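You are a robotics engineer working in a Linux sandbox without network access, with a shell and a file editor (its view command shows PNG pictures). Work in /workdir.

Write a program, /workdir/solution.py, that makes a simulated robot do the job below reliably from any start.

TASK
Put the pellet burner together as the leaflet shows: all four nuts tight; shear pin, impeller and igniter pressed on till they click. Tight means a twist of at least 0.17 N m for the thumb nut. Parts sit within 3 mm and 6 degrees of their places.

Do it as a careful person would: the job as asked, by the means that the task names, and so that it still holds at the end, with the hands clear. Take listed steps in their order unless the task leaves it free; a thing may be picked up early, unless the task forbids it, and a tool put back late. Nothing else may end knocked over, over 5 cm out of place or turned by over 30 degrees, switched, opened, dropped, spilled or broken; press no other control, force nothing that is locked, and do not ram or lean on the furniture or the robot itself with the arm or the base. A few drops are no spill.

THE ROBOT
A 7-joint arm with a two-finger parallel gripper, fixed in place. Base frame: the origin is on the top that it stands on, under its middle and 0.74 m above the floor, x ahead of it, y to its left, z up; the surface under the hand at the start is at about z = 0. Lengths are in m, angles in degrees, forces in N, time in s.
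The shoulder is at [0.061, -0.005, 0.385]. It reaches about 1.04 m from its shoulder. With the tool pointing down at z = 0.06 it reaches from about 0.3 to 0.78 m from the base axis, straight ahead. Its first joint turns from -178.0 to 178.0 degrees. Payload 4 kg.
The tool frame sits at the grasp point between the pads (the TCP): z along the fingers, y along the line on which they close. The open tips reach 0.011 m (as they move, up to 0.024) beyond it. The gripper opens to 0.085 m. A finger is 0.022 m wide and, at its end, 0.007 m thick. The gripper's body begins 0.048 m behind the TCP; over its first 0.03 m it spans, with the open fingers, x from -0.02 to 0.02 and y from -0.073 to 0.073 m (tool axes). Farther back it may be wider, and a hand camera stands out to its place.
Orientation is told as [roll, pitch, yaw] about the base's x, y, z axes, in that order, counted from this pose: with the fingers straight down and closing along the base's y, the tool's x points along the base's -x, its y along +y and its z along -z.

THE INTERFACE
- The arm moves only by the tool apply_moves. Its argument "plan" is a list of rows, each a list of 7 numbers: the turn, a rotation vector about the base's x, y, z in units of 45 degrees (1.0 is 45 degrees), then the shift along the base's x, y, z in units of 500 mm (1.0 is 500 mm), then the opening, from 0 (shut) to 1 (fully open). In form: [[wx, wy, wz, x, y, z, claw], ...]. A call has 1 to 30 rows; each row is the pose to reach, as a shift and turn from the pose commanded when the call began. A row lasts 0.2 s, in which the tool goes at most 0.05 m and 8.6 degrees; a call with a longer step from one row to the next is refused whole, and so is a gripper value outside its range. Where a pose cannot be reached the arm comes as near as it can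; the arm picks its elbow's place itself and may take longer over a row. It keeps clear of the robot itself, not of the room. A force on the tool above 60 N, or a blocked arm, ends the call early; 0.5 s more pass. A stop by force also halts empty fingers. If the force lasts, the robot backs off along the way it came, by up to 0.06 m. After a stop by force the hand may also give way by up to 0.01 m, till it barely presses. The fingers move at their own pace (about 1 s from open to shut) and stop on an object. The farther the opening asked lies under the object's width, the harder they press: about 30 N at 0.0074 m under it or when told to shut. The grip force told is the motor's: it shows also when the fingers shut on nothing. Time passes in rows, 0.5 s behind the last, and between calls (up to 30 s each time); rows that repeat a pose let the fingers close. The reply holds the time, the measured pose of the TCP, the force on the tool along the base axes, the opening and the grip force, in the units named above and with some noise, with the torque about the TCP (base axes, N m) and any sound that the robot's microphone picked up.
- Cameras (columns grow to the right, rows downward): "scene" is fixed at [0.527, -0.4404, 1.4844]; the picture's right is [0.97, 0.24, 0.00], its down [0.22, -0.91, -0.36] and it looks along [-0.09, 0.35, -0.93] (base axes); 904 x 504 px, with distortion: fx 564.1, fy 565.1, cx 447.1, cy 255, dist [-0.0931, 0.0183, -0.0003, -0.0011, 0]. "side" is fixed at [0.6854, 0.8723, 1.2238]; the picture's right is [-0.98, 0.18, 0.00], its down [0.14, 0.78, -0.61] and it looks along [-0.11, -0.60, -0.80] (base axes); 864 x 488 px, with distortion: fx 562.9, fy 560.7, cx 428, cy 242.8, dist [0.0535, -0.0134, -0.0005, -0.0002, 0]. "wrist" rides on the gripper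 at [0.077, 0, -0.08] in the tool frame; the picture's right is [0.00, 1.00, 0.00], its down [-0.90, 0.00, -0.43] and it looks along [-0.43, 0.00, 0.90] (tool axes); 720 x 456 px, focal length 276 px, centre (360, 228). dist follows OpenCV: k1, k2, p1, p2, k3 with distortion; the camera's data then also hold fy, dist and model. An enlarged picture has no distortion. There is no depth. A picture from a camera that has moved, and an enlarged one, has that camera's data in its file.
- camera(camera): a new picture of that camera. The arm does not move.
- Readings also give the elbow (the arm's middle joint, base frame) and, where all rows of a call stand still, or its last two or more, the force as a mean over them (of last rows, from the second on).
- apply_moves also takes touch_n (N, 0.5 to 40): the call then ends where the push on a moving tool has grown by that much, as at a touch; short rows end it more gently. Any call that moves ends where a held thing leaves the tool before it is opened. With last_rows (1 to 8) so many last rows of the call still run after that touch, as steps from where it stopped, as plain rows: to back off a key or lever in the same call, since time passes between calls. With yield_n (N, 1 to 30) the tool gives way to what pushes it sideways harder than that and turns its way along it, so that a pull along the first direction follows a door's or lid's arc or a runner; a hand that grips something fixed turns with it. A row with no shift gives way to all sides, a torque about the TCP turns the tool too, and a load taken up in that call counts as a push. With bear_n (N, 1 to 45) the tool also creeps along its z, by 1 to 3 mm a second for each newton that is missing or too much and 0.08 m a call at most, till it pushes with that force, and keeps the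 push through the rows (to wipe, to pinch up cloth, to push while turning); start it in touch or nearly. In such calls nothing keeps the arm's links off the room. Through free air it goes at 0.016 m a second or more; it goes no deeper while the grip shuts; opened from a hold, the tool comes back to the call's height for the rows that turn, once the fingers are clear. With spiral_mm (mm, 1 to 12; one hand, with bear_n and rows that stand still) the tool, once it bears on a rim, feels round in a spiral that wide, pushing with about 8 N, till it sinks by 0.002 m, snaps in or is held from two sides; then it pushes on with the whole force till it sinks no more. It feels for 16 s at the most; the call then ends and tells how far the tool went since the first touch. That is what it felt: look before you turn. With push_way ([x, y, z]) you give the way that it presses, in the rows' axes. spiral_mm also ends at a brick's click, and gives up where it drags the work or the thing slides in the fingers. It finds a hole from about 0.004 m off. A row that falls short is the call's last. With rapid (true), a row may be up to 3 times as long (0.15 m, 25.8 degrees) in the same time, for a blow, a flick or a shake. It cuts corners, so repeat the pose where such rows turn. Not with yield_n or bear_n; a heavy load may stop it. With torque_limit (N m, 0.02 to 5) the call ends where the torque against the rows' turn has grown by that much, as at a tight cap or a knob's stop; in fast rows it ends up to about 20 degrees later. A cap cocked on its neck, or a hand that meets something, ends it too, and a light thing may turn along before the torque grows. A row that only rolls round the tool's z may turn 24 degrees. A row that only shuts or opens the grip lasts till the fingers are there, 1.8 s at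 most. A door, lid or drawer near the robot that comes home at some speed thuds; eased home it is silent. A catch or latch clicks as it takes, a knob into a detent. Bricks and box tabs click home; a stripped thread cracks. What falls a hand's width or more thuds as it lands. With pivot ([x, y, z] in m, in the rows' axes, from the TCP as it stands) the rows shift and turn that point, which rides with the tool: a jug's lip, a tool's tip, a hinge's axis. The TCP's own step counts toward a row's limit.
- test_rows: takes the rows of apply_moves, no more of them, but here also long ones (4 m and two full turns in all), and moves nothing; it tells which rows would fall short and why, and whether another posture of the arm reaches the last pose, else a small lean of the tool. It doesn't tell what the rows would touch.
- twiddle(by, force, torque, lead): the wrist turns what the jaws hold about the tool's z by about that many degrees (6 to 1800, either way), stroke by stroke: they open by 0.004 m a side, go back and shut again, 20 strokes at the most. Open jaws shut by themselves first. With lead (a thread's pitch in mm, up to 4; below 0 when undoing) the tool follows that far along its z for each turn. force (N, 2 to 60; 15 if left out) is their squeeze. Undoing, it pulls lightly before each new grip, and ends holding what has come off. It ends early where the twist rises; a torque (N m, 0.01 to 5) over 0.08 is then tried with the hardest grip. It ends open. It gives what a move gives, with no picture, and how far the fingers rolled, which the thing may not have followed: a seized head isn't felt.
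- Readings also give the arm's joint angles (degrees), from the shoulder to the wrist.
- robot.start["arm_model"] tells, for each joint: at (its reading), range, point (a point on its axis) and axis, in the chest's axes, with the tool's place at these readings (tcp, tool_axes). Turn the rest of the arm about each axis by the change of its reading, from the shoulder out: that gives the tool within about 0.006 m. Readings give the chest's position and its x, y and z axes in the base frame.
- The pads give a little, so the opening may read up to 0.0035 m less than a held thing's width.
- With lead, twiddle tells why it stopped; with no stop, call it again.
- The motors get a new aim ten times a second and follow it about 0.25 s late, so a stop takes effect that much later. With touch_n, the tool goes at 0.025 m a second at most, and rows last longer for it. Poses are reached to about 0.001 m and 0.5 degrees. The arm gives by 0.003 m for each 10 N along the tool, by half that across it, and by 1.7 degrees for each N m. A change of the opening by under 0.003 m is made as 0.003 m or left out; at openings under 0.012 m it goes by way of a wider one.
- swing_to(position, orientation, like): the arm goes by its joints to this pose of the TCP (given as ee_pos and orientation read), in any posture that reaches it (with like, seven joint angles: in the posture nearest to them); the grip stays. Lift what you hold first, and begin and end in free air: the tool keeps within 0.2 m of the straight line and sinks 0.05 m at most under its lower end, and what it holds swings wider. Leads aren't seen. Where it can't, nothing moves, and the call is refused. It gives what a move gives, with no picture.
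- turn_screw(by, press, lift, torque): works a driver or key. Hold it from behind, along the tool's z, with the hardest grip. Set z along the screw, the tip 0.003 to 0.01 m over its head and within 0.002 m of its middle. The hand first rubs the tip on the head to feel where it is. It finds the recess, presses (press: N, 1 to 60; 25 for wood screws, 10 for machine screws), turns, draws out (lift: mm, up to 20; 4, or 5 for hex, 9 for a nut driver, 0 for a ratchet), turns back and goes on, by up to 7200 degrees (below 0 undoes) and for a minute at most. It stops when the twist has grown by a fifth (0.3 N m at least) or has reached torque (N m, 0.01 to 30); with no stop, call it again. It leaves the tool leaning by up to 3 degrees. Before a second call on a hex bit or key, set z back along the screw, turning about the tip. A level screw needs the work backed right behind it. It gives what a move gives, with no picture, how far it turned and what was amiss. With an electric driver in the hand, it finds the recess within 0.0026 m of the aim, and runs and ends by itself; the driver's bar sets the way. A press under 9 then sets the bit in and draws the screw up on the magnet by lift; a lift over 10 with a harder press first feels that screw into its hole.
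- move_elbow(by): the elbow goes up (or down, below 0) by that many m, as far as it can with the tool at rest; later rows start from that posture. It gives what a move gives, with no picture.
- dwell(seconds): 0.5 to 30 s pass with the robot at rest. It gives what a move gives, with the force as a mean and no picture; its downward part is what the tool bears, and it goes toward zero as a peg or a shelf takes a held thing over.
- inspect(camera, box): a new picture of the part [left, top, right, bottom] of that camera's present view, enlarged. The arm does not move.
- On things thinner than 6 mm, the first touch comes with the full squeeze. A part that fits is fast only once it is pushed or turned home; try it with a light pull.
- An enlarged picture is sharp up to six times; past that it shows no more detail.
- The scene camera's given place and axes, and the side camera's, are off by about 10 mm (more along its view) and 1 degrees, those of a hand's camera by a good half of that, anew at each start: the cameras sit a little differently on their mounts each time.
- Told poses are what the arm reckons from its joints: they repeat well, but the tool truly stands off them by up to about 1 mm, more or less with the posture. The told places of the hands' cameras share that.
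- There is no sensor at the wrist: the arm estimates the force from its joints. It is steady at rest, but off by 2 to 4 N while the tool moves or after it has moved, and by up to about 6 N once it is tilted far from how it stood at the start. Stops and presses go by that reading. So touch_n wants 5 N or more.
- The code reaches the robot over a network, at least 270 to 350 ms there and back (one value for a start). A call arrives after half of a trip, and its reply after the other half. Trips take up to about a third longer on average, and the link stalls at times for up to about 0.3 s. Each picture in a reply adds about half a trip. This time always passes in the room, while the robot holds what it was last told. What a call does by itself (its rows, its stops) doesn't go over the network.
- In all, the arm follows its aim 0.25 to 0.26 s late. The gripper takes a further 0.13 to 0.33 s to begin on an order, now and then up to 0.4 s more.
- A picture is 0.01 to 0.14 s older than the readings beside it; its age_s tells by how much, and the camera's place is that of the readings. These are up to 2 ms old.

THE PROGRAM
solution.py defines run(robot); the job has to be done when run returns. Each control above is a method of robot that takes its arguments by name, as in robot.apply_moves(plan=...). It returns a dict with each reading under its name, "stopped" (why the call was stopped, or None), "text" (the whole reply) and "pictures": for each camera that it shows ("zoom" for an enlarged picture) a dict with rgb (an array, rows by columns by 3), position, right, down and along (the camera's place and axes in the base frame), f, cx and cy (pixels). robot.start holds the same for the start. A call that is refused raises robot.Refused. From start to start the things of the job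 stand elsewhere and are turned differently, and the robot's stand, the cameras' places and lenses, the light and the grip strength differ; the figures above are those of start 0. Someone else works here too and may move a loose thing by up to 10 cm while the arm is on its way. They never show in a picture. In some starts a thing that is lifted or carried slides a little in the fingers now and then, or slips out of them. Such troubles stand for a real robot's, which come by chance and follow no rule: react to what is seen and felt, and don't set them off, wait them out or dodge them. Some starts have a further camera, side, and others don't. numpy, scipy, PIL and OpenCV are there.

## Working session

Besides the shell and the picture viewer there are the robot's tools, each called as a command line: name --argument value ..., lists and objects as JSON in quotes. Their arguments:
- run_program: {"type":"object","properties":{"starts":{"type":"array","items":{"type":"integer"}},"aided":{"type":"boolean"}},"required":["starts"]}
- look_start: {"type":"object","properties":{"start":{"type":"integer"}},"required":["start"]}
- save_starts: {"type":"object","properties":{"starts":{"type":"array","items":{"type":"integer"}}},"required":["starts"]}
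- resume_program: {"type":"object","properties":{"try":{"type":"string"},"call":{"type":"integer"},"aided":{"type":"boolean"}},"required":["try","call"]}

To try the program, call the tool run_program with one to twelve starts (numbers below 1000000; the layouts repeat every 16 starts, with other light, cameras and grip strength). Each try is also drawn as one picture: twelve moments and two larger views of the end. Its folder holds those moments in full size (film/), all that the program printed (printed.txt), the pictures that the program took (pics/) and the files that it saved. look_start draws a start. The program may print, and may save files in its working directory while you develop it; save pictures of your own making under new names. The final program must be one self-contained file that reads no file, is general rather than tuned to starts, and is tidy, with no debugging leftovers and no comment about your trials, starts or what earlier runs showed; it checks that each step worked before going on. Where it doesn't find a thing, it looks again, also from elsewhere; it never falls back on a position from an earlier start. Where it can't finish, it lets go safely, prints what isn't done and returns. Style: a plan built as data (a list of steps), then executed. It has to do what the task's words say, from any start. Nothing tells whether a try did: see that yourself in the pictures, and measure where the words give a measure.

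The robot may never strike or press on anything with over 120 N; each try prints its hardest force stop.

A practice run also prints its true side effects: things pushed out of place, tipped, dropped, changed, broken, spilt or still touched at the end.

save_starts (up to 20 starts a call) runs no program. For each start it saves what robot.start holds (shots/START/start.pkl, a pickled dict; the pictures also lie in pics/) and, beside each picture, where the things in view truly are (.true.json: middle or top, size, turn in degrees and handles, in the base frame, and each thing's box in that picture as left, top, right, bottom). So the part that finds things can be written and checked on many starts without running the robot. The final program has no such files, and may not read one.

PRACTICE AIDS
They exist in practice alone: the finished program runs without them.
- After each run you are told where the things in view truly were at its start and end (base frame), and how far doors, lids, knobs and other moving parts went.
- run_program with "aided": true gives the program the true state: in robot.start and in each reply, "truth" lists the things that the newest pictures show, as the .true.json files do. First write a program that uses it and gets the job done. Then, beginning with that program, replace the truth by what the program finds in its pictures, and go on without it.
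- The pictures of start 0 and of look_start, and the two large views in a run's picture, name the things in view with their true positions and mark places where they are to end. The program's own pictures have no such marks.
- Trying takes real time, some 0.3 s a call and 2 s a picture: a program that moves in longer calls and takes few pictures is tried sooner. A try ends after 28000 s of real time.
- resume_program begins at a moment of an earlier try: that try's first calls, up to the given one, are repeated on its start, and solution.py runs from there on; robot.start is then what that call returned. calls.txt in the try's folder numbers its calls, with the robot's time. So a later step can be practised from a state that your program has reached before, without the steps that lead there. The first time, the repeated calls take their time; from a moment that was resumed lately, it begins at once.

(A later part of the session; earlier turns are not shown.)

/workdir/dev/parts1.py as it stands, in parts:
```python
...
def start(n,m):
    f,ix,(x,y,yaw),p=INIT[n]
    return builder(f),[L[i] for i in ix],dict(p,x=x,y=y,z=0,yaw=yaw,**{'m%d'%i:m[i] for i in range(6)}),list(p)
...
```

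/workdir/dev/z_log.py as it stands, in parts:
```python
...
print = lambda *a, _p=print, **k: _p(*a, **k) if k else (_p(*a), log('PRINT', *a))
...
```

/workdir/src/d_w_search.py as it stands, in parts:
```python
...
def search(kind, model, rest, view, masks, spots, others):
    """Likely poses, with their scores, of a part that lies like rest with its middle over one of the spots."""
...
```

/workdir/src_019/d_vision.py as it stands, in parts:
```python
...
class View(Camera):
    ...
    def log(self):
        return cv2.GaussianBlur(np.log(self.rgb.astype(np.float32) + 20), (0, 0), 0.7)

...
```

```bash
cd /workdir; cat > dev/twist.py <<'E'
import re, sys, glob, numpy as np
for run in sys.argv[1:]:
  for d in sorted(glob.glob(f'/workdir/runs/{run}_start*'), key=lambda d: int(d.split('start')[-1])):
    rows = []; out = []; allc = []; allb = []
    for l in open(d + '/log.txt').read().split('\n'):
        m = re.search(r'apply_moves (\d+) .*Mz (\S+) w (\S+) g (\S+)', l)
        if m: rows.append([float(x) for x in m.groups()])
        if 'check sits nut' in l and len(rows) > 25: last = rows; rows = []
        elif 'check sits nut' in l: rows = []
        if '] screw_down' in l:
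            R = np.array(last)
            held = (R[:, 3] > 8) & (R[:, 2] < 30) & (R[:, 0] == 1)
            rise = np.zeros(len(R), bool); rise[1:] = held[1:] & held[:-1] & (R[1:, 2] - R[:-1, 2] > 0.4)
            rise[:-40] = False
            base = R[(R[:, 3] < 3), 1]
            c = R[rise, 1] - base.mean(); allc += list(c)
            out.append(f"n{rise.sum()} {c.mean():.2f} g{np.median(R[held,3]):.0f}")
            g0 = R[held, 3][0]
    print(d.split('/')[-1], 'first grip', g0, out, 'mean %.2f +- %.2f' % (np.mean(allc), np.std(allc) / np.sqrt(len(allc))))
E
python dev/twist.py 020; ls runs/020_start35 | head -30; cat runs/020_start35/*.txt | grep -i -m5 "nut.*turn\|went"
```

```text
020_start16 first grip 43.0 ['n4 0.19 g20', 'n3 0.21 g17', 'n4 0.18 g20', 'n4 0.17 g20'] mean 0.19 +- 0.02
020_start17 first grip 45.0 ['n5 0.21 g18', 'n4 0.12 g20', 'n5 0.19 g21', 'n3 0.32 g17'] mean 0.20 +- 0.02
020_start18 first grip 26.0 ['n5 0.20 g27', 'n8 0.19 g27', 'n9 0.26 g27', 'n4 0.23 g27'] mean 0.22 +- 0.02
020_start21 first grip 28.0 ['n5 0.26 g27', 'n5 0.23 g27', 'n4 0.24 g27', 'n5 0.28 g27'] mean 0.26 +- 0.02
020_start24 first grip 33.0 ['n5 0.27 g33', 'n5 0.26 g33', 'n4 0.33 g33', 'n5 0.43 g33'] mean 0.32 +- 0.03
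020_start26 first grip 38.0 ['n6 0.21 g18', 'n3 0.13 g18', 'n4 0.18 g18', 'n5 0.17 g18'] mean 0.18 +- 0.02
020_start32 first grip 38.0 ['n5 0.25 g18', 'n5 0.17 g18', 'n4 0.16 g18', 'n5 0.19 g18'] mean 0.20 +- 0.02
020_start33 first grip 33.0 ['n6 0.40 g33', 'n4 0.33 g33', 'n4 0.42 g33', 'n8 0.29 g33'] mean 0.35 +- 0.02
020_start34 first grip 43.0 ['n4 0.18 g17', 'n4 0.19 g17', 'n7 0.16 g20', 'n9 0.12 g20'] mean 0.16 +- 0.02
020_start35 first grip 39.0 ['n5 0.21 g18', 'n4 0.18 g18', 'n3 0.05 g18', 'n5 0.22 g18'] mean 0.18 +- 0.03
020_start36 first grip 26.0 ['n3 0.34 g26', 'n5 0.27 g26', 'n4 0.32 g26', 'n4 0.23 g26'] mean 0.29 +- 0.02
020_start37 first grip 45.0 ['n4 0.11 g21', 'n5 0.14 g21', 'n4 0.26 g18', 'n4 0.22 g23'] mean 0.18 +- 0.02
calls.txt
film
film.png
log.txt
pics
printed.txt
snap_1019.pkl
snap_1020.pkl
snap_114.pkl
snap_278.pkl
snap_410.pkl
snap_44.pkl
snap_564.pkl
snap_65.pkl
snap_726.pkl
snap_752.pkl
snap_787.pkl
snap_812.pkl
snap_838.pkl
snap_85.pkl
snap_862.pkl
snap_923.pkl
snap_944.pkl
snap_957.pkl
snap_977.pkl
snap_990.pkl
snap_995.pkl
snap_996.pkl
solution.py
```

```bash
cd /workdir; cat src/e_arm.py src/g_hand.py
```

```text
# ---------------------------------------------------------------- the arm

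FINGERS_DOWN = np.diag([-1.0, 1.0, -1.0])
FULL_OPENING = 0.085
WRIST_LENGTH, UPPER_ARM, FOREARM, ARM_RADIUS = 0.3095, 0.4208, 0.3144, 0.055
NEAREST, FARTHEST = 0.244, 0.731      # from the shoulder to the wrist


class Trouble(Exception):
    """Something did not go as meant; the step is taken up anew."""


def steep(room):
    """A cost that rises as room shrinks from 1 to 0, so that plans keep some of it for what comes out differently."""
    return 8 * max(0.0, 1 - room) if room > 0 else np.inf


class Kinematics:
    """The arm with its elbow up."""

    def __init__(self, start):
        model, chest = start['arm_model'], np.array(start['chest position'])
        self.at = np.array(model['at'])
        self.points, self.axes = np.array(model['point']) + chest, unit(model['axis'])
        self.tool = pose(np.array(model['tcp']) + chest, Rotation.from_matrix(np.array(model['tool_axes']).T).as_matrix())
        self.shoulder = np.r_[self.points[0, :2], self.points[1, 2]]

    def forward(self, joints):
        """The tool's pose, and a point on each joint's axis with its direction."""
        R, t, points, axes = np.eye(3), np.zeros(3), np.zeros((7, 3)), np.zeros((7, 3))
        for j in range(7):
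            points[j], axes[j] = R @ self.points[j] + t, R @ self.axes[j]
            R = R @ turn(self.axes[j] * (joints[j] - self.at[j]))
            t = points[j] - R @ self.points[j]
        return pose(t, R) @ self.tool, points, axes

    def bearing(self, point):
        return np.degrees(np.arctan2(point[1] - self.shoulder[1], point[0] - self.shoulder[0]))

    def stretch(self, T):
        """Distance from the shoulder to the wrist."""
        return np.linalg.norm(T[:3, 3] - WRIST_LENGTH * T[:3, 2] - self.shoulder)

    def posture(self, T):
        """Joint angles for this tool pose, or for the nearest one within reach; the joints' ranges are not heeded."""
        wrist = T[:3, 3] - WRIST_LENGTH * T[:3, 2]
        a, b, d = UPPER_ARM, FOREARM, np.clip(self.stretch(T), 0.2, 0.73)
        lean = np.arccos(unit(wrist - self.shoulder)[2]) - np.arccos((a * a + d * d - b * b) / (2 * a * d))
        elbow = np.pi - np.arccos((a * a + b * b - d * d) / (2 * a * b))
        joints = np.array([self.bearing(wrist), np.degrees(lean), 0, np.degrees(elbow), 0, 0, 0])
        M = self.forward(joints)[0][:3, :3].T @ T[:3, :3]
        joints[4:] = -np.degrees([np.arctan2(-M[1, 2], -M[0, 2]), -np.arccos(np.clip(M[2, 2], -1, 1)),
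                                  np.arctan2(-M[2, 1], M[2, 0])])
        return joints

    def strain(self, T):
        """How near this tool pose takes the arm to its limits: 0 at ease, inf beyond them."""
        d = self.stretch(T)
        if not NEAREST < d < FARTHEST:
            return np.inf
        q = np.abs(self.posture(T))
        rooms = [(d - NEAREST) / 0.006, (FARTHEST - d) / 0.005, (150 - q[0]) / 3, (100 - q[4]) / 4, (q[5] - 3) / 2,
                 (113 - q[5]) / 3, (170 - q[6]) / 5]
        excess = [(0.2635 - d) / 0.01, (d - 0.697) / 0.018, (q[4] - 45) / 40, (13 - q[5]) / 6, (q[6] - 115) / 32]
        return steep(min(rooms)) + q[6] / 400 + (np.maximum(excess, 0) ** 2).sum()

    def lift_strain(self, T):
        """The strain at this pose and on the way straight up from it."""
        below = self.shoulder[2] - (T[2, 3] - WRIST_LENGTH * T[2, 2])
        return max(self.strain(T), self.strain(shifted(T, np.clip(below, 0, 0.1) * UP)))

    def way(self, A, B):
        """Tool poses from A to B as all joints turn evenly."""
        first, last = self.posture(A), self.posture(B)
        count = int(np.abs((last - first) / [3, 3, 3, 3, 8, 8, 12]).max()) + 2
        return [A, *(self.forward(joints)[0] for joints in np.linspace(first, last, count)[1:-1]), B]

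    def within_reach(self, T):
        """The pose moved in or out until the arm reaches it."""
        outward = heading(self.bearing(T[:3, 3] - WRIST_LENGTH * T[:3, 2]))
        for _ in range(40):
            d = self.stretch(T)
            T = shifted(T, outward * 0.005 * (int(d < NEAREST + 0.004) - int(d > FARTHEST - 0.004)))
        return T


def hand_pose(place, camera_side, lean=0.0):
    """The tool at place, fingers down, its camera on the side of that heading, the fingers leaning towards it."""
    return pose(place, turn([0, 0, camera_side + 180]) @ turn([0, lean, 0]) @ FINGERS_DOWN)


def between(A, B, share):
    return pose(A[:3, 3] + share * (B[:3, 3] - A[:3, 3]), turn(share * turn_of(B @ inverse(A))) @ A[:3, :3])


def strides(path, step, angle):
    """Poses along a path, evenly spaced so that no stride is longer than step or angle."""
    costs = [max(apart(A, B) / step, angle_between(A, B) / angle, 1e-6) for A, B in zip(path, path[1:])]
    ends = np.cumsum(costs)
    marks = np.linspace(0, ends[-1], int(np.ceil(ends[-1])) + 1)[1:]
    legs = np.minimum(np.searchsorted(ends, marks), len(costs) - 1)
    return [between(path[k], path[k + 1], 1 - (ends[k] - mark) / costs[k]) for k, mark in zip(legs, marks)]


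class Arm:
    """Moves and readings, in the frame of the wrist camera's told poses."""

    def __init__(self, robot):
        self.robot, self.kinematics = robot, Kinematics(robot.start)
        self.mount, self.offset, self.opening = np.eye(4), np.zeros(3), robot.start['grip_width']
        self.told = ''
        self.note(robot.start)

    def note(self, reply):
        rotation = Rotation.from_euler('xyz', reply['orientation'], degrees=True).as_matrix() @ FINGERS_DOWN
        self.aim = self.tool = pose(np.array(reply['ee_pos']) + self.offset, rotation)
        self.reply, self.stopped, self.joints = reply, reply['stopped'], np.array(reply['joint angles'])
        self.width, self.force = reply['grip_width'], np.array(reply['force'])
        self.told += reply['text'].lower()
        return reply

    def was_told(self, *words):
        """Whether a reply has held one of these words since told was last emptied."""
        return any(word in self.told for word in words)

    def call(self, control, **arguments):
        try:
            return self.note(getattr(self.robot, control)(**arguments))
        except self.robot.Refused as refusal:
            raise Trouble(f'{control} was refused: {refusal}')

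    def send(self, poses, **options):
        """One call through these poses.  The commanded pose is not told, so it is kept track of as aim."""
        share = float(np.clip(self.opening / FULL_OPENING, 0, 1))
        turns = [turn_of(T @ inverse(self.aim)) for T in poses]
        rows = [[*map(float, w / 45), *map(float, (T[:3, 3] - self.aim[:3, 3]) / 0.5), share] for w, T in zip(turns, poses)]
        reply, goal = self.call('apply_moves', plan=rows, **options), poses[-1]
        arrived = apart(self.tool, goal) < 3 * MM and angle_between(self.tool, goal) < 3
        if 'out of reach' in reply['text'] and not arrived:
            self.stopped = 'the pose is out of reach'
        elif not self.stopped and np.linalg.norm(self.force) > 5:
            self.aim = goal
        elif not self.stopped and arrived:
            self.aim = between(goal, self.tool, 0.25)

    def follow(self, path, step=0.045, angle=8.0, **options):
        """Goes along the poses of a path; False if the move was stopped."""
        poses = strides([self.aim, *path], step, angle)
        while poses:
            turned = [angle_between(self.aim, T) > 160 for T in poses[:30]]
            count = turned.index(True) if any(turned) else len(turned)
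            self.send(poses[:count], **options)
            if self.stopped:
                return False
            poses = strides([self.aim, *poses[count:]], step * 1.05, angle * 1.05) if poses[count:] else []
        return True

    def go(self, path, **options):
        if not self.follow(path, **options):
            raise Trouble(f'a move was stopped: {self.stopped}')

    def swing(self, T, splits=2):
        """Goes by the joints, into the posture with the elbow up; where that is refused, in shorter stages."""
        angles = Rotation.from_matrix(T[:3, :3] @ FINGERS_DOWN).as_euler('xyz', degrees=True)
        try:
            self.note(self.robot.swing_to(position=(T[:3, 3] - self.offset).tolist(), orientation=angles.tolist(),
                                          like=self.kinematics.posture(T).tolist()))
        except self.robot.Refused:
            way = self.kinematics.way(self.aim, T)
            if splits and len(way) > 3:
                self.swing(way[len(way) // 2], splits - 1)
                self.swing(T, splits - 1)
            else:
                self.follow(way[1:])
        if self.stopped:
            raise Trouble(f'a swing was stopped: {self.stopped}')

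    def grip(self, opening):
        self.opening, aim = opening, self.aim
        self.send([aim])
        self.aim = self.aim if self.stopped else aim

    def view(self, picture):
        view = View(picture, self.mount, self.width)
        change = 0.3 * (view.tool[:3, 3] - self.tool[:3, 3])
        self.offset, self.tool, self.aim = self.offset + change, shifted(self.tool, change), shifted(self.aim, change)
        return view

    def enlarged(self, low, high):
        return self.robot.inspect(camera='wrist', box=[float(v) for v in (*low, *high)])['pictures']['zoom']

    def look(self, points=None, margin=0.0):
        """A wrist picture, enlarged round the given points if there are any."""
        if points is not None:
            camera = Camera(self.tool @ WRIST_CAMERA, self.mount, self.width)
            uv, room = camera.project(points), margin / np.maximum(camera.local(points)[:, 2:], 0.02) * WRIST_F
            low, high = np.clip((uv - room).min(0), 0, WRIST_SIZE), np.clip((uv + room).max(0), 0, WRIST_SIZE)
            half = WRIST_SIZE / min(5.0, (WRIST_SIZE / np.maximum(high - low, 1)).min()) / 2
            if half[0] < 0.43 * WRIST_SIZE[0]:
                middle = np.clip((low + high) / 2, half, WRIST_SIZE - half)
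                return self.view(self.enlarged(middle - half, middle + half))
        return self.view(self.robot.camera(camera='wrist')['pictures']['wrist'])

    def panorama(self):
        """The whole wrist picture at twice its size, put together from four enlargements."""
        half = WRIST_SIZE / 2
        tiles = [[self.enlarged(half * (x, y), half * (x + 1, y + 1)) for x in (0, 1)] for y in (0, 1)]
        return self.view({**tiles[0][0], 'rgb': np.vstack([np.hstack([tile['rgb'] for tile in row]) for row in tiles])})
# ---------------------------------------------------------------- moving among the things

LOOSE_HEIGHT = 0.105     # no loose thing is taller
TRAVEL_ROOM = 0.02
SNAG = 16.0              # N by which a lift may grow heavier


def raised(T, height):
    return shifted(T, max(0.0, height - T[2, 3]) * UP)


class Hand(Arm):
    """The arm with the bench round it and the thing that it carries (load, at in_hand in the tool's frame)."""

    def __init__(self, robot):
        self.bench = self.load = self.in_hand = self.load_width = self.goal = None
        super().__init__(robot)

    def note(self, reply):
        super().note(reply)
        if self.load:
            self.load.pose = self.tool @ self.in_hand
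        return reply

    def holds(self):
        return self.reply['grip_force'] > 5 and -5 * MM < self.width - self.load_width < 9 * MM

    def hold(self):
        return Hold(None, inverse(self.in_hand), self.load_width)

    def room(self, tool):
        """How far the arm, the hand and its load stay from everything else with the tool there."""
        bench, load = self.bench, self.load
        gaps = [bench.hand_gap(tool, self.width, [load], TRAVEL_ROOM), bench.arm_gap(tool)]
        if load:
            gaps.append(gap(bounds(load.kind.model), tool @ self.in_hand, bench.obstacles([load]), TRAVEL_ROOM))
        return min(gaps)

    def hang(self, tool):
        """How far the hand and its load reach below the tool point."""
        points = (hand_boxes(self.width) * MM)[:, CORNER_PICKS].reshape(-1, 3)
        if self.load:
            points = np.vstack([points, apply(self.in_hand, self.load.kind.model.corners)])
        return -(points @ tool[2, :3]).min()

    def route(self, goal):
        """The lowest way that passes over everything: poses to rise through, to swing through and to come down through."""
        kinematics, routes = self.kinematics, []
        heights = LOOSE_HEIGHT + max(self.hang(self.aim), self.hang(goal)) + np.array([0, 0.03, 0.06, 0.09, 0.13, 0.17, 0.22, 0.28])
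        for outward, height in itertools.product((0, -0.12, 0.1, -0.25), heights):
            tops = [kinematics.within_reach(raised(T, height)) for T in (self.aim, goal)]
            ends = [kinematics.within_reach(shifted(T, outward * heading(kinematics.bearing(T[:3, 3])))) for T in tops]
            way = kinematics.way(*ends)
            aside = [T for top, end in zip(tops, ends) if outward for T in strides([end, top], 0.03, 90)]
            rooms = [self.room(T) for T in way + aside]
            least = min(rooms)
            if outward or min(T[2, 3] - self.hang(T) for T in way) < LOOSE_HEIGHT - 0.015:
                least = min(least, TRAVEL_ROOM / 2)
            legs = int(abs(kinematics.posture(way[-1])[0] - kinematics.posture(way[0])[0]) / 65) + 1
            swings = [way[k] for k in np.linspace(0, len(way) - 1, legs + 1).astype(int)[1:]]
            routes.append((least + np.mean(rooms) / 8, least, [tops[0], ends[0]], swings, tops[1]))
            if least >= (TRAVEL_ROOM / 2 if outward else TRAVEL_ROOM):
                break
        _, least, *legs = max(routes, key=lambda route: route[0])
        if least < min(3 * MM, self.room(self.aim), self.room(goal)) - MM:
            raise Trouble('there is no free way')
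        return legs

    def travel(self, goal, **options):
        """Goes up, over and down to the goal; the options hold for the way down."""
        self.goal = goal
        if np.linalg.norm((goal - self.aim)[:2, 3]) > 0.02 or angle_between(goal, self.aim) > 12:
            rise, swings, top = self.route(goal)
            if apart(rise[-1], self.aim) > 2 * MM:
                self.go([raised(self.aim, min(rise[0][2, 3], self.aim[2, 3] + 0.06)), *rise])
            for T in swings:
                self.swing(T)
            if apart(self.aim, goal) > 0.04:
                self.go([top, raised(goal, min(top[2, 3], goal[2, 3] + 0.035))])
        self.go([goal], **options)

    def lift_off(self):
        """Lifts the load clear of where it lies; from under the robot's plate it is drawn out sideways.
        False if it is caught on something."""
        if self.room(self.aim) >= TRAVEL_ROOM:
            return True
        rises, model = [z * UP for z in np.arange(0.008, 0.11, 0.015)], self.load.kind.model
        path = [shifted(self.aim, rises[3])]

        def room(aside):
            poses = [shifted(self.aim, aside + rise) for rise in rises]
            reached = np.isfinite(self.kinematics.strain(poses[0]))
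            return min(map(self.room, poses[1:])) + self.room(poses[0]) + self.room(between(self.aim, poses[0], 0.6)) + reached

        if min(gap(bounds(model), shifted(self.load.pose, rise), [(BASE, np.eye(4))], 0.01) for rise in rises) < 5 * MM:
            aside = max((length * heading(angle) for length in (0.03, 0.06) for angle in range(0, 360, 30)), key=room)
            path = [shifted(self.aim, shift) for shift in (rises[0], rises[0] + aside, rises[3] + aside)]
        return self.follow(path, step=0.005, touch_n=SNAG)

    def settle(self, T):
        """Takes out what the tool stands beside T."""
        for _ in range(3):
            miss = (T[:3, 3] - self.tool[:3, 3]) * [1, 1, 0]
            if np.linalg.norm(miss) > 0.4 * MM:
                self.go([shifted(self.aim, 0.55 * miss)])

    def viewpoint(self, place, distance, points, attempt=0):
        """A free tool pose whose camera looks at place from about that far and sees as many of the points as can be.
        The first attempt looks straight down, the others at a slant and from other sides."""
        options, bearing = [], self.kinematics.bearing(place)
        best_side, best_lean = ((0, 25.5), (60, 0), (-60, 0), (0, -15))[attempt % 4]
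        for side, lean, extra in itertools.product(range(-90, 91, 30), (40, 25.5, 12, 0, -15, -30), (0, 0.06, 0.13)):
            T = hand_pose([0, 0, 0], bearing + side, lean)
            camera = T @ WRIST_CAMERA
            wanted = shifted(T, place - (distance + extra) * camera[:3, 2] - camera[:3, 3])
            T = self.kinematics.within_reach(raised(wanted, LOOSE_HEIGHT + 0.03))
            cost = abs(side - best_side) / 90 + abs(lean - best_lean) / 30 + (extra + apart(T, wanted)) / 0.05
            repeated = attempt > 0 and apart(T, self.aim) < 0.06
            options.append((cost + 3 * repeated + self.kinematics.strain(T) + self.bench.doubt(T), T))

        def hidden(T):
            seen = Camera(T @ WRIST_CAMERA, self.mount, self.width).sees(points[::len(points) // 150 + 1], self.bench.furniture())
            return 8 * (1 - seen.mean()) if self.room(T) >= TRAVEL_ROOM else np.inf, None

        best = cheapest(options, hidden)
        if best is None:
            raise Trouble('there is nowhere to look from')
        return best[1]
```

```bash
cd /workdir; grep -il "crack\|stripp" runs/*/log.txt runs/*/printed.txt runs/*/calls.txt 2>/dev/null | head; echo ---; for r in 010 011 012 013 014 015 016 017 018 019; do python dev/twist.py $r 2>&1 | tail -12 | cut -c1-170; done; grep -l "squeeze = width - 4" runs/*/solution.py | head -3
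```

```text
---
Traceback (most recent call last):
  File "/workdir/dev/twist.py", line 19, in <module>
    print(d.split('/')[-1], 'first grip', g0, out, 'mean %.2f +- %.2f' % (np.mean(allc), np.std(allc) / np.sqrt(len(allc))))
                                          ^^
NameError: name 'g0' is not defined
Traceback (most recent call last):
  File "/workdir/dev/twist.py", line 19, in <module>
    print(d.split('/')[-1], 'first grip', g0, out, 'mean %.2f +- %.2f' % (np.mean(allc), np.std(allc) / np.sqrt(len(allc))))
                                          ^^
NameError: name 'g0' is not defined
Traceback (most recent call last):
  File "/workdir/dev/twist.py", line 19, in <module>
    print(d.split('/')[-1], 'first grip', g0, out, 'mean %.2f +- %.2f' % (np.mean(allc), np.std(allc) / np.sqrt(len(allc))))
                                          ^^
NameError: name 'g0' is not defined
Traceback (most recent call last):
  File "/workdir/dev/twist.py", line 19, in <module>
    print(d.split('/')[-1], 'first grip', g0, out, 'mean %.2f +- %.2f' % (np.mean(allc), np.std(allc) / np.sqrt(len(allc))))
                                          ^^
NameError: name 'g0' is not defined
Traceback (most recent call last):
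  File "/workdir/dev/twist.py", line 19, in <module>
    print(d.split('/')[-1], 'first grip', g0, out, 'mean %.2f +- %.2f' % (np.mean(allc), np.std(allc) / np.sqrt(len(allc))))
                                          ^^
NameError: name 'g0' is not defined
Traceback (most recent call last):
  File "/workdir/dev/twist.py", line 5, in <module>
    for l in open(d + '/log.txt').read().split('\n'):
             ~~~~^^^^^^^^^^^^^^^^
FileNotFoundError: [Errno 2] No such file or directory: '/workdir/runs/015_start0/log.txt'
numpy/_core/_methods.py:222: RuntimeWarning: Degrees of freedom <= 0 for sl
  ret = _var(a, axis=axis, dtype=dtype, out=out, ddof=ddof,
numpy/_core/_methods.py:180: RuntimeWarning: invalid value encountered in d
  arrmean = um.true_divide(arrmean, div, out=arrmean,
numpy/_core/_methods.py:214: RuntimeWarning: invalid value encountered in s
  ret = ret.dtype.type(ret / rcount)
016_start1 first grip 41.0 ['n0 nan g42', 'n0 nan g42', 'n0 nan g42', 'n0 nan g42'] mean nan +- nan
016_start3 first grip 41.0 [] mean nan +- nan
016_start4 first grip 25.0 ['n0 nan g25', 'n0 nan g25', 'n0 nan g25', 'n0 nan g25'] mean nan +- nan
016_start5 first grip 25.0 [] mean nan +- nan
016_start8 first grip 25.0 [] mean nan +- nan
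016_start10 first grip 25.0 [] mean nan +- nan
numpy/_core/_methods.py:180: RuntimeWarning: invalid value encountered in d
  arrmean = um.true_divide(arrmean, div, out=arrmean,
numpy/_core/_methods.py:214: RuntimeWarning: invalid value encountered in s
  ret = ret.dtype.type(ret / rcount)
017_start0 first grip 30.0 ['n0 nan g30', 'n0 nan g30', 'n0 nan g30', 'n0 nan g30'] mean nan +- nan
017_start2 first grip 30.0 [] mean nan +- nan
017_start3 first grip 30.0 [] mean nan +- nan
017_start5 first grip 34.0 ['n0 nan g34', 'n0 nan g34', 'n0 nan g34', 'n0 nan g34'] mean nan +- nan
017_start6 first grip 35.0 ['n0 nan g36', 'n0 nan g36', 'n0 nan g36', 'n0 nan g36'] mean nan +- nan
017_start8 first grip 33.0 ['n0 nan g34', 'n0 nan g34', 'n0 nan g34', 'n0 nan g34'] mean nan +- nan
017_start9 first grip 31.0 ['n0 nan g31', 'n0 nan g31', 'n0 nan g31', 'n0 nan g31'] mean nan +- nan
017_start10 first grip 38.0 ['n0 nan g38', 'n0 nan g38', 'n0 nan g38', 'n0 nan g38'] mean nan +- nan
Traceback (most recent call last):
  File "/workdir/dev/twist.py", line 19, in <module>
    print(d.split('/')[-1], 'first grip', g0, out, 'mean %.2f +- %.2f' % (np.mean(allc), np.std(allc) / np.sqrt(len(allc))))
                                          ^^
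NameError: name 'g0' is not defined
Traceback (most recent call last):
  File "/workdir/dev/twist.py", line 19, in <module>
    print(d.split('/')[-1], 'first grip', g0, out, 'mean %.2f +- %.2f' % (np.mean(allc), np.std(allc) / np.sqrt(len(allc))))
                                          ^^
NameError: name 'g0' is not defined
runs/019_start17/solution.py
runs/019_start18/solution.py
runs/019_start19/solution.py
```

```bash
cd /workdir; ls runs | cut -c1-3 | uniq -c; grep -n "def best_stroke" -A45 src/f_bench.py; grep -n "STROKE" src/*.py | head; grep -n "nut" src/c_parts.py src/c_z.py src/j_plan.py
```

```text
      1 002
      1 003
      1 004
      1 005
      4 006
     12 007
      1 008
      4 009
      3 010
      6 011
      6 012
      6 013
      4 014
      1 015
      6 016
      8 017
      8 018
     12 019
     12 020
340:def best_stroke(bench, nut):
341-    """The poses of the tool along the longest clockwise stroke that it can give the nut."""
342-    grip = nut.kind.grips[0]
343-    head, best = apply(nut.pose, np.array(grip.centre) * MM), (0, None)
344-    for lean, side in itertools.product(range(0, 30, 4), (0, -30, 30, -60, 60)):
345-        reach = pose([0, 0, 6 * MM - tip_reach(grip.width * MM)])
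346-        arc = [hand_pose(head, bench.kinematics.bearing(head) + side + angle, -lean) @ reach
347-               for angle in range(75, -76, -STROKE_STEP)]
348-        if 10 - lean / 4 > best[0]:
349-            free = [max(map(bench.kinematics.strain, (T, backed(T, 0.03)))) < 2.5
350-                    and bench.hand_gap(shifted(T, -7 * MM * UP), grip.width * MM + STROKE_PLAY, [nut]) > 2 * MM for T in arc]
351-            for good, run in itertools.groupby(zip(free, arc), key=lambda pair: pair[0]):
352-                poses = [T for _, T in run]
353-                if good and len(poses) > 2 and len(poses) - 1 - lean / 4 > best[0]:
354-                    best = (len(poses) - 1 - lean / 4, poses[:len(poses) - 1 + len(poses) % 2])
355-    if best[1] is None:
356-        raise Trouble('there is no room to turn the nut')
357-    return best[1]
src/f_bench.py:129:STROKE_PLAY = 0.009  # by which the fingers open between two strokes on a nut
src/f_bench.py:130:STROKE_STEP = 15     # degrees between the poses of a stroke
src/f_bench.py:347:               for angle in range(75, -76, -STROKE_STEP)]
src/f_bench.py:350:                    and bench.hand_gap(shifted(T, -7 * MM * UP), grip.width * MM + STROKE_PLAY, [nut]) > 2 * MM for T in arc]
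src/i_fitter.py:397:        hand.grip(width + STROKE_PLAY)
src/i_fitter.py:402:            hand.go(poses[round(angle_between(hand.aim, poses[0]) / STROKE_STEP)::-1])
src/i_fitter.py:413:            hand.grip(width + STROKE_PLAY)
src/i_fitter.py:414:        hand.grip(width + STROKE_PLAY)
src/c_parts.py:53:def nut_model():
src/c_z.py:76:    Kind('nut', nut_model(), 'yellow', 0, 0.8, (0, 0, 15),
src/j_plan.py:21:    *(Step('nut', at_mm(*at, 33), 13, covers=('guard',), fasten='screw_down', tight=6.5) for at in FAN_STUDS),
src/j_plan.py:22:    *(Step('nut', at_mm(*at, 3), 14.2, covers=('pot',), fasten='screw_down', tight=6.5) for at in POT_STUDS),
```

```bash
cd /workdir; grep -n "screw_down" runs/016_start1/log.txt | head -4; n=$(grep -n "\] screw_down" runs/016_start1/log.txt | head -1 | cut -d: -f1); sed -n "$((n-26)),$((n))p" runs/016_start1/log.txt | cut -c1-260; grep -n "def screw_down" -A40 runs/016_start1/solution.py | head -70; python dev/twist.py 019 2>&1 | cut -c1-170
```

```text
220:[226 465s] screw_down vs-truth [ 2.07 -0.3   0.65] yaw 0 tilt 0 
319:[321 678s] screw_down vs-truth [1.02 0.86 0.74] yaw -0 tilt 0 
430:[425 905s] screw_down vs-truth [1.43 0.33 0.58] yaw 0 tilt 0 
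530:[521 1188s] screw_down vs-truth [ 1.29 -0.33  0.77] yaw 0 tilt 0 
[201 402s]    . apply_moves 8 {'torque_limit': 0.27} p [334.3 -35.1 128.9] F [-1. -1.  0.] Mz -0.12 w 24.5 g 42 q [ 12  32  26 139 -51  18 -22]  
[202 404s]    . apply_moves 1  p [334.2 -35.9 129.3] F [-0.  0.  1.] Mz 0.01 w 33.8 g 0 q [ 12  32  27 139 -51  18 -22]  mean force: [-0.77, -0.59, -0.45]
[203 406s]    . apply_moves 7  p [334.8 -35.7 129. ] F [-1. -0.  0.] Mz -0.01 w 33.8 g 0 q [-11  31  -5 138  13  12  62]  
[204 408s]    . apply_moves 1  p [334.4 -35.6 129.1] F [-1. -1.  1.] Mz -0.06 w 24.1 g 42 q [-12  31  -5 138  13  12  62]  mean force: [-0.93, -0.75, 0.83]
[205 416s]    . apply_moves 30 {'torque_limit': 0.27} p [334.3 -35.6 128.8] F [-2. -0.  0.] Mz -0.04 w 23.0 g 42 q [  6  31  18 138 -40  15  -2]  
[206 419s]    . apply_moves 8 {'torque_limit': 0.27} p [334.3 -35.6 128.7] F [-2.  0.  1.] Mz 0.16 w 23.0 g 41 q [ 13  33  28 139 -52  19 -21]  
[207 420s]    . apply_moves 1  p [334.3 -35.5 128.6] F [-2.  0.  0.] Mz 0.14 w 34.6 g 0 q [ 13  33  28 139 -52  19 -21]  mean force: [-1.69, 0.18, 0.11]
[208 423s]    . apply_moves 7  p [334.2 -36.  128.6] F [-2.  1. -1.] Mz 0.01 w 33.8 g 0 q [-12  31  -5 138  11  12  65]  
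[209 424s]    . apply_moves 1  p [334.2 -36.  128.4] F [-2.  1. -0.] Mz 0.03 w 24.8 g 41 q [-12  31  -5 138  11  12  65]  mean force: [-1.86, 0.69, -0.12]
[210 432s]    . apply_moves 30 {'torque_limit': 0.27} p [334.  -35.  128.2] F [-3.  3. -1.] Mz 0.00 w 24.8 g 42 q [  7  32  19 139 -42  15   0]  
[211 434s]    . apply_moves 8 {'torque_limit': 0.27} p [334.3 -34.9 128.2] F [-2.  4. -1.] Mz -0.10 w 24.8 g 42 q [ 12  33  27 139 -52  18 -21]  
[212 435s]    . apply_moves 1  p [334.9 -35.6 128.4] F [-2. -0. -1.] Mz -0.08 w 33.5 g 0 q [ 13  33  28 139 -51  19 -22]  mean force: [-2.18, 0.66, -2.15]
[213 438s]    . apply_moves 7  p [333.9 -35.8 128.6] F [-2. -0. -0.] Mz 0.07 w 33.5 g 0 q [-11  31  -5 138  12  12  63]  
[214 440s]    . apply_moves 1  p [334.1 -35.9 128.7] F [-2. -1.  0.] Mz 0.05 w 24.8 g 42 q [-11  31  -5 138  12  12  63]  mean force: [-1.52, -0.75, 0.0]
[215 447s]    . apply_moves 30 {'torque_limit': 0.27} p [334.1 -35.1 128.3] F [-5.  2. -1.] Mz 0.08 w 24.8 g 42 q [  6  32  18 138 -40  15  -2]  
[216 449s]    . apply_moves 8 {'torque_limit': 0.27} p [334.3 -35.  128.2] F [-4.  1. -0.] Mz 0.21 w 24.8 g 42 q [ 13  33  28 139 -52  19 -20]  
[217 450s]    . apply_moves 1  p [335.2 -35.7 128.1] F [-2.  0. -1.] Mz -0.07 w 33.5 g 0 q [ 13  33  28 139 -52  19 -21]  mean force: [-2.91, 0.64, -0.77]
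[218 453s]    . apply_moves 7  p [334.9 -36.1 128. ] F [ 0.  0. -2.] Mz 0.00 w 33.5 g 0 q [-11  31  -4 138  11  11  64]  
[219 455s]    . apply_moves 1  p [334.2 -35.8 128. ] F [-2.  1. -2.] Mz -0.04 w 23.0 g 42 q [-11  31  -4 138  11  11  64]  mean force: [-0.71, 0.78, -1.54]
[220 456s]    . apply_moves 30 {'torque_limit': 0.27} p [334.2 -35.8 128. ] F [-1.  1. -1.] Mz -0.01 w 23.0 g 42 q [-11  31  -4 138  10  11  63] STOP stopped in row 2: the torque grew by the amount asked; the commanded pose is now the measured one
[221 458s]    . apply_moves 1  p [334.2 -35.8 128. ] F [ 0.  0. -1.] Mz 0.10 w 33.8 g 0 q [-11  31  -4 138  10  11  63]  mean force: [0.04, 0.08, -1.11]
[222 459s]    . apply_moves 1  p [334.2 -35.8 128. ] F [-1. -1. -2.] Mz 0.00 w 33.8 g 0 q [-11  31  -4 138  11  11  64]  
[223 461s]    . apply_moves 1  p [334.2 -35.8 127.9] F [-1. -1.  1.] Mz -0.01 w 23.0 g 42 q [-11  31  -4 138  11  11  64]  mean force: [-0.73, -0.7, -1.39]
[224 462s]    . apply_moves 30 {'torque_limit': 0.27} p [334.3 -35.6 127.9] F [-0.  0. -1.] Mz -0.22 w 23.0 g 42 q [-11  31  -4 138   9  11  61] STOP stopped in row 3: the torque grew by the amount asked; the commanded pose is now the measured one
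[225 464s]    . apply_moves 1  p [334.2 -35.6 127.9] F [-0. -0. -2.] Mz 0.02 w 33.8 g 0 q [-11  31  -4 138  10  11  61]  mean force: [-0.53, -0.24, -2.1]
[226 465s]    . apply_moves 1  p [334.4 -35.3 153.5] F [-0. -0. -2.] Mz -0.17 w 33.8 g 0 q [-12  26  -6 137   9  17  62]  
[226 465s] screw_down vs-truth [ 2.07 -0.3   0.65] yaw 0 tilt 0 
2049:    def screw_down(self, nut):
2050-        """Turns the nut down its stud, stroke by stroke, until two strokes in a row end at the full twist."""
2051-        hand, stroke = self.hand, best_stroke(self.bench, nut)
2052-        width, angle = nut.kind.grips[0].width * MM, 15 * (len(stroke) - 1)
2053-        height, sunk, stops = self.height_of(nut), 0.0, 0
2054-        hand.travel(backed(stroke[0], 0.03))
2055-        hand.grip(width + STROKE_PLAY)
2056-        self.reach_in(backed(stroke[0], 0.03), stroke[0])
2057-        while stops < 2 and sunk < height + 3:
2058-            poses = [shifted(T, -min(sunk, height + 0.5) * MM * UP) for T in stroke]
2059-            if angle_between(hand.aim, poses[0]) > 2:
2060-                hand.go(poses[int(angle_between(hand.aim, poses[0]) / 15 + 0.5)::-1], angle=self.pace(stroke))
2061-            hand.grip(0.0)
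2062-            near = sunk > height - 1.2
2063-            whole = hand.follow(poses[1:], angle=4 if near else self.pace(stroke), torque_limit=TIGHT)
2064-            turned_by = angle_between(hand.tool, poses[0])
2065-            stops = 0 if whole else stops + 1 if turned_by < 40 else 1
2066-            sunk += PITCH * turned_by / 360
2067-            hand.grip(width + STROKE_PLAY)
2068-        hand.go([backed(hand.aim, 0.025)])
2069-        nut.pose = shifted(nut.pose, -min(sunk, height) * MM * UP)
2070-        if stops < 2:
2071-            raise Trouble('the nut does not come tight')
2072-        if sunk < height - 1.5:
2073-            self.check(nut, 0)
2074-
2075-    @staticmethod
2076-    def pace(stroke):
2077-        return 22 if tool_tilt(stroke[0]) < 1 else 8
2078-
2079-
2080-# ---------------------------------------------------------------- the plan
2081-
2082-@dataclass
2083-class Step:
2084-    part: str
2085-    seat: np.ndarray        # on the host, or else on the chassis
2086-    entry: float            # mm over the seat at which the part first meets something
2087-    host: str = None
2088-    guide: str = None       # a part whose hole it passes on its way to the seat
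2089-    covers: tuple = ()      # the parts that it keeps in their places
Traceback (most recent call last):
  File "/workdir/dev/twist.py", line 19, in <module>
    print(d.split('/')[-1], 'first grip', g0, out, 'mean %.2f +- %.2f' % (np.mean(allc), np.std(allc) / np.sqrt(len(allc))))
                                          ^^
NameError: name 'g0' is not defined
```

```bash
cd /workdir; sed -n 50,62p src/c_parts.py; sed -n 74,80p src/c_z.py; grep -h "twiddle" runs/*/calls.txt | head -20 | cut -c1-250
```

```text
                 + [line(circle(3.6, 0, y, 12), 48) for y in (-62.3, 62.3)])


def nut_model():
    return Model([cylinder(6.6, 0, 11.8, colour='yellow', show='fs'), cylinder(12.6, 11.8, 23, colour='yellow', n=12),
                  line(circle(2.8, n=12), 23)])


def bearing_model():
    return Model([box(-5.9, 5.9, -15, 15, 0, 12, 'white'), box(-5.9, 5.9, -15, -6.9, 12, 27.6, 'white', 'st'),
                  box(-5.9, 5.9, 6.9, 15, 12, 27.6, 'white', 'st')])


    Kind('guard', guard_model(), 'blue', 90, 0.75, (0, 0, 4),
         (Grip(60, (0, 0, 5), 3, SQUARE, slides=(0, -21, 21), roll=0),), topples=False),
    Kind('nut', nut_model(), 'yellow', 0, 0.8, (0, 0, 15),
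         (Grip(24.7, (0, 0, 17.4), 8, ANY_WAY), Grip(13.2, (0, 0, 5), 5, ANY_WAY, 1, roll=0)), count=4),
    Kind('bearing', bearing_model(), 'white', 180, 0.7, (0, 0, 12),
         (Grip(11.8, (0, 0, 17), 7.5, ALONG_X, 0.3), Grip(30, (0, 0, 19), 8.5, ALONG_Y))),
    Kind('motor', motor_model(), 'grey', 360, 0.76, (2, 0, 25),
121 285.1 s twiddle
122 358.1 s twiddle
123 420.3 s twiddle
143 512.3 s twiddle
144 584.7 s twiddle
145 638.9 s twiddle
166 734.9 s twiddle
167 807.1 s twiddle
168 869.9 s twiddle
121 298.6 s twiddle
122 358.9 s twiddle
123 418.9 s twiddle
124 440.8 s twiddle
144 534.3 s twiddle
145 607.2 s twiddle
146 670.2 s twiddle
166 766.1 s twiddle
167 838.4 s twiddle
168 900.9 s twiddle
188 992.9 s twiddle
```

```bash
cd /workdir; n=$(grep -n "\] screw_down" runs/020_start18/log.txt | head -1 | cut -d: -f1); sed -n "$((n-32)),$((n))p" runs/020_start18/log.txt | cut -c1-160; sed -n 225,262p runs/020_start18/calls.txt | tr '\n' ';'; cat dev/build.sh; ls dev
```

```text
[229 466s]    . apply_moves 1  p [331.6  69.6 128.9] F [ 4. -3. -1.] Mz 0.04 w 24.8 g 27 q [ 17  31   4 138 -10  12  70]  
[230 467s]    . apply_moves 1  p [331.7  69.6 128.8] F [ 5. -1. -0.] Mz -0.04 w 24.8 g 28 q [ 19  31   6 138 -13  12  66]  
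[231 468s]    . apply_moves 1  p [331.7  69.6 128.8] F [ 4. -2.  0.] Mz 0.17 w 24.8 g 27 q [ 20  31   7 138 -16  12  61]  
[232 469s]    . apply_moves 1  p [331.8  69.5 128.8] F [ 3. -1. -1.] Mz 0.19 w 24.8 g 27 q [ 22  31  10 138 -23  13  62]  
[233 470s]    . apply_moves 1  p [331.7  69.5 128.8] F [3. 0. 1.] Mz 0.15 w 24.4 g 27 q [ 23  31  12 138 -26  13  57]  
[234 471s]    . apply_moves 1  p [330.9  68.8 128.6] F [ 2. -2.  0.] Mz -0.03 w 24.0 g 27 q [ 24  31  13 138 -29  13  52]  
[235 472s]    . apply_moves 1  p [330.   68.4 128.9] F [ 3. -2.  2.] Mz -0.16 w 23.2 g 27 q [ 25  31  14 138 -32  13  48]  
[236 473s]    . apply_moves 1  p [329.9  68.7 128.8] F [ 3. -2.  2.] Mz -0.06 w 23.2 g 27 q [ 26  31  16 138 -35  14  43]  
[237 474s]    . apply_moves 1  p [329.9  68.9 128.8] F [ 3. -3.  2.] Mz -0.16 w 23.2 g 27 q [ 28  31  18 138 -37  15  39]  
[238 476s]    . apply_moves 1  p [329.6  69.  128.9] F [ 1. -3.  2.] Mz 0.03 w 23.2 g 27 q [ 28  31  19 138 -40  15  34]  
[239 476s]    . apply_moves 1  p [329.6  69.2 128.8] F [ 2. -4.  1.] Mz 0.12 w 23.2 g 26 q [ 30  32  20 138 -43  16  29]  
[240 478s]    . apply_moves 1  p [329.6  69.4 128.8] F [ 2. -4.  2.] Mz 0.39 w 23.2 g 26 q [ 31  32  22 138 -45  16  24]  
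[241 478s]    . apply_moves 1  p [329.8  69.6 128.6] F [-0. -4.  1.] Mz 0.22 w 23.2 g 26 q [ 33  32  24 138 -47  17  19]  
[242 480s]    . apply_moves 1  p [329.8  69.8 128.5] F [-1. -2.  5.] Mz 0.35 w 23.6 g 27 q [ 33  32  25 138 -50  18  15]  
[243 481s]    . apply_moves 1  p [329.6  70.1 128.3] F [-0. -0.  4.] Mz 0.23 w 24.4 g 27 q [ 35  33  27 139 -53  18   9]  
[244 482s]    . apply_moves 1  p [328.8  70.6 127.8] F [-2.  1.  0.] Mz 0.00 w 33.6 g 0 q [ 35  33  27 139 -52  18   9]  mean force: [-0.87, -0.05, 1.21]
[245 486s]    . apply_moves 16  p [329.9  70.3 127.4] F [-1. -0.  0.] Mz 0.01 w 33.6 g 0 q [ 16  31   2 138  -4  12  78]  
[246 488s]    . apply_moves 1  p [331.4  70.4 127.5] F [1. 0. 3.] Mz -0.11 w 24.8 g 27 q [ 16  31   2 137  -4  12  78]  mean force: [0.31, -0.13, 0.48]
[247 489s]    . apply_moves 1  p [331.6  70.9 127.6] F [3. 0. 2.] Mz -0.18 w 24.4 g 26 q [ 17  31   3 137  -7  12  74]  
[248 490s]    . apply_moves 1  p [331.6  70.4 127.6] F [ 5. -1.  1.] Mz -0.17 w 23.6 g 26 q [ 18  31   4 138 -10  12  70]  
[249 491s]    . apply_moves 1  p [332.2  71.  128. ] F [5. 1. 2.] Mz 0.34 w 23.6 g 26 q [ 18  31   5 138 -13  12  66]  
[250 492s]    . apply_moves 1  p [332.   69.9 127.9] F [ 4. -1. -2.] Mz 0.23 w 24.4 g 26 q [ 20  31   8 138 -20  12  66]  
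[251 493s]    . apply_moves 1  p [332.   69.9 127.9] F [ 5. -3. -1.] Mz 0.16 w 24.8 g 26 q [ 22  31  10 138 -23  12  61]  
[252 494s]    . apply_moves 1  p [331.5  69.2 127.8] F [ 4. -2.  1.] Mz 0.17 w 24.8 g 26 q [ 23  31  11 138 -26  13  57]  
[253 495s]    . apply_moves 1  p [331.4  69.1 127.9] F [ 4. -4.  1.] Mz 0.04 w 24.4 g 27 q [ 23  31  12 138 -29  13  52]  
[254 496s]    . apply_moves 1  p [330.9  68.9 128.2] F [ 3. -5.  1.] Mz -0.11 w 23.6 g 26 q [ 25  31  14 138 -32  14  48]  
[255 497s]    . apply_moves 1  p [331.4  69.4 128.3] F [ 3. -3.  1.] Mz 0.29 w 23.2 g 26 q [ 26  31  16 138 -34  14  43]  
[256 498s]    . apply_moves 1  p [330.2  68.9 127.9] F [ 2. -3.  2.] Mz 0.13 w 24.4 g 27 q [ 27  31  17 138 -38  14  39]  
[257 500s]    . apply_moves 1  p [330.   68.9 127.9] F [-0.  1.  2.] Mz -0.05 w 33.2 g 0 q [ 27  31  17 138 -38  14  39]  mean force: [0.11, 0.8, 1.65]
[258 501s]    . apply_moves 1  p [330.1  68.9 127.9] F [-0.  1.  2.] Mz -0.06 w 33.2 g 0 q [ 27  31  17 138 -38  14  39]  mean force: [-0.12, 0.73, 1.61]
[259 502s]    . apply_moves 1  p [328.8  70.2 153. ] F [-1. -0.  1.] Mz -0.12 w 33.2 g 0 q [ 33  27  24 137 -33  21  34]  
[260 502s] check sits nut 1.10 (-44.5 36.1 33.1 | [-0.1  0.1] 64.3) d[ 0.02 -0.2   0.14] r[-0.13  0.13  0.  ]  
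[260 502s] screw_down  
225 457.8 s apply_moves;226 462.4 s apply_moves;227 464.1 s apply_moves;228 465.1 s apply_moves;229 466.1 s apply_moves;230 467.1 s apply_moves;231 468.2 s apply_moves;232 469.2 s apply_moves;233 470.2 s apply_moves;234 471.3 s apply_moves;235 472.3 s apply_moves;236 473.4 s apply_moves;237 474.4 s apply_moves;238 475.5 s apply_moves;239 476.5 s apply_moves;240 477.5 s apply_moves;241 478.5 s apply_moves;242 479.8 s apply_moves;243 480.8 s apply_moves;244 482.2 s apply_moves;245 486.2 s apply_moves;246 487.7 s apply_moves;247 488.7 s apply_moves;248 489.8 s apply_moves;249 490.8 s apply_moves;250 491.9 s apply_moves;251 493.0 s apply_moves;252 494.1 s apply_moves;253 495.1 s apply_moves;254 496.2 s apply_moves;255 497.2 s apply_moves;256 498.2 s apply_moves;257 500.1 s apply_moves;258 501.1 s apply_moves;259 502.1 s apply_moves;260 502.5 s inspect;261 504.7 s apply_moves;262 508.3 s swing_to;#!/bin/bash
# usage: build.sh [extra dev file ...]   concatenates src/[a-y]_*.py (+ extras) into solution.py
cd /workdir
python - "$@" <<'PY'
import glob,sys
files=sorted(glob.glob('src/[a-y]_*.py'))+sys.argv[1:]
open('solution.py','w').write('\n\n\n'.join(open(f).read().strip('\n') for f in files)+'\n')
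PY
python -m py_compile solution.py && wc -l solution.py
base.py
build.sh
cal.pkl
cal.py
ch1.pkl
ch1.py
ch2.pkl
ch2.py
ch3.pkl
ch3.py
dbg1.py
det.pkl
det.py
det2.py
drift.py
ed.sh
entries.py
fallen.py
geo.py
glare.py
joint.py
kin.py
leads.py
lg.sh
lib.py
mont.py
obst.py
one.py
ortho.py
pano.py
parts.pkl
parts1.py
parts2.py
parts3.py
parts4.py
parts5.py
plan.py
refit_test.py
rest_test.py
shapefit.py
smoke.py
snap.py
sub.py
t.py
twist.py
verify.py
z_log.py
z_mix.py
z_nonuts.py
z_nutexp.py
z_short.py
z_small.py
z_survey.py
z_torque.py
z_which.py
```

```bash
cd /workdir; cat > solution.py <<'E'
import numpy as np
def run(robot):
    def mz(n, claw):
        rs = [robot.apply_moves(plan=[[0, 0, 0, 0, 0, 0, claw]]) for _ in range(n)]
        return np.mean([r['moment'][2] for r in rs]), np.mean([r['grip_width'] for r in rs]) * 1e3, rs[-1]
    print('start', robot.start['orientation'], robot.start['grip_force'])
    for k in range(40):
        robot.apply_moves(plan=[[0, 0, -1.5 / 45, 0, 0, 0, 0]])
        m, w, r = mz(8, 0)
        print(k, 'yaw %.1f Mz %.2f w %.1f g %.0f' % (r['orientation'][2], m, w, r['grip_force']), 'heard' in r['text'] or '')
    m, w, r = mz(16, 0.4)
    print('open', m)
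E
```

```text
(no output)
```

resume_program --try "020_start18" --call 246

```text
start 18: the program ran to its end; ended at 874 s after 376 calls; force stops 0; side effects: none; picture: runs/021_start18/film.png
truly, at the start (base frame, m): fire pot middle [0.329, -0.349, 0.03], turned 47.0 degrees; flame spreader middle [0.678, -0.314, 0.023], turned 11.0 degrees; combustion fan middle [0.143, 0.265, 0.013], turned -143.0 degrees; fan guard middle [-0.003, 0.3, 0.004], turned 54.0 degrees; auger motor middle [0.355, 0.45, 0.037], turned 173.0 degrees; nylon bearing middle [0.037, 0.235, 0.014], turned -168.0 degrees; auger middle [0.481, 0.125, 0.019], turned 132.0 degrees; auger cover middle [0.107, 0.365, 0.024], turned 57.0 degrees; pellet funnel middle [0.639, -0.08, 0.023], turned 108.0 degrees; thumb nut middle [0.512, -0.14, 0.012], turned 72.0 degrees; thumb nut middle [0.473, -0.417, 0.012], turned -150.0 degrees; thumb nut middle [0.573, -0.118, 0.012], turned 142.0 degrees; thumb nut middle [0.782, -0.127, 0.012], turned 8.0 degrees; igniter rod middle [0.474, -0.263, 0.046], turned -53.0 degrees; cooling impeller middle [0.313, 0.273, 0.011], turned -39.0 degrees; shear pin middle [0.499, -0.295, 0.054], turned -53.0 degrees
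truly, at the end (base frame, m): fire pot middle [0.404, -0.08, 0.045], turned 135.0 degrees; flame spreader middle [0.678, -0.314, 0.023], turned 11.0 degrees; combustion fan middle [0.367, 0.069, 0.073], turned -135.0 degrees; fan guard middle [0.367, 0.069, 0.089], turned 45.0 degrees; auger motor middle [0.355, 0.45, 0.037], turned 173.0 degrees; nylon bearing middle [0.037, 0.235, 0.014], turned -168.0 degrees; auger middle [0.481, 0.125, 0.019], turned 132.0 degrees; auger cover middle [0.107, 0.365, 0.024], turned 57.0 degrees; pellet funnel middle [0.639, -0.08, 0.023], turned 108.0 degrees; thumb nut middle [0.512, -0.14, 0.012], turned 72.0 degrees; thumb nut middle [0.473, -0.417, 0.012], turned -150.0 degrees; thumb nut middle [0.332, 0.069, 0.104], turned 121.0 degrees; thumb nut middle [0.782, -0.127, 0.012], turned 8.0 degrees; igniter rod middle [0.474, -0.263, 0.046], turned -53.0 degrees; cooling impeller middle [0.313, 0.273, 0.011], turned -39.0 degrees; shear pin middle [0.499, -0.295, 0.054], turned -53.0 degrees
start [0.1, -0.4, -91.2] 26.8
0 yaw -92.7 Mz -0.14 w 24.8 g 26 
1 yaw -94.0 Mz -0.09 w 24.8 g 27 
2 yaw -95.5 Mz -0.18 w 24.8 g 27 
3 yaw -97.0 Mz -0.15 w 24.4 g 27 
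4 yaw -98.3 Mz -0.10 w 24.4 g 26 
5 yaw -100.2 Mz -0.10 w 24.4 g 27 
6 yaw -101.7 Mz -0.10 w 24.0 g 27 
7 yaw -103.2 Mz -0.01 w 23.6 g 27 
8 yaw -104.5 Mz 0.04 w 23.4 g 27 
9 yaw -106.1 Mz 0.15 w 23.2 g 27 
10 yaw -107.3 Mz 0.14 w 23.2 g 26 
11 yaw -108.8 Mz 0.15 w 23.2 g 27 
12 yaw -110.1 Mz 0.16 w 23.2 g 27 
13 yaw -111.8 Mz 0.22 w 23.2 g 26 
14 yaw -113.3 Mz 0.26 w 23.3 g 27 
15 yaw -114.6 Mz 0.39 w 23.3 g 26 
16 yaw -116.3 Mz 0.34 w 23.6 g 27 
17 yaw -117.4 Mz 0.41 w 23.5 g 26 
18 yaw -119.1 Mz 0.44 w 23.6 g 27 
19 yaw -120.6 Mz 0.40 w 23.6 g 27 
20 yaw -122.3 Mz 0.43 w 23.6 g 27 
21 yaw -123.4 Mz 0.32 w 23.6 g 27 
22 yaw -125.3 Mz 0.31 w 23.6 g 26 
23 yaw -126.4 Mz 0.27 w 23.6 g 26 
24 yaw -128.3 Mz 0.36 w 23.8 g 27 
25 yaw -129.5 Mz 0.18 w 24.0 g 27 
26 yaw -131.4 Mz 0.37 w 24.0 g 27 
27 yaw -132.7 Mz 0.31 w 24.0 g 27 
28 yaw -134.4 Mz 0.18 w 24.4 g 26 
29 yaw -135.8 Mz 0.27 w 24.4 g 27 
30 yaw -137.2 Mz 0.23 w 24.4 g 27 
31 yaw -138.8 Mz 0.24 w 24.4 g 26 
32 yaw -140.4 Mz 0.20 w 24.8 g 27 
33 yaw -141.8 Mz 0.22 w 24.8 g 27 
34 yaw -143.5 Mz 0.18 w 24.8 g 27 
35 yaw -145.0 Mz 0.14 w 24.8 g 27 
36 yaw -146.5 Mz 0.14 w 24.8 g 27 
37 yaw -148.1 Mz 0.22 w 24.8 g 27 
38 yaw -149.4 Mz 0.15 w 24.8 g 27 
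39 yaw -151.2 Mz 0.16 w 24.8 g 27 
open 0.16312500000000002
```

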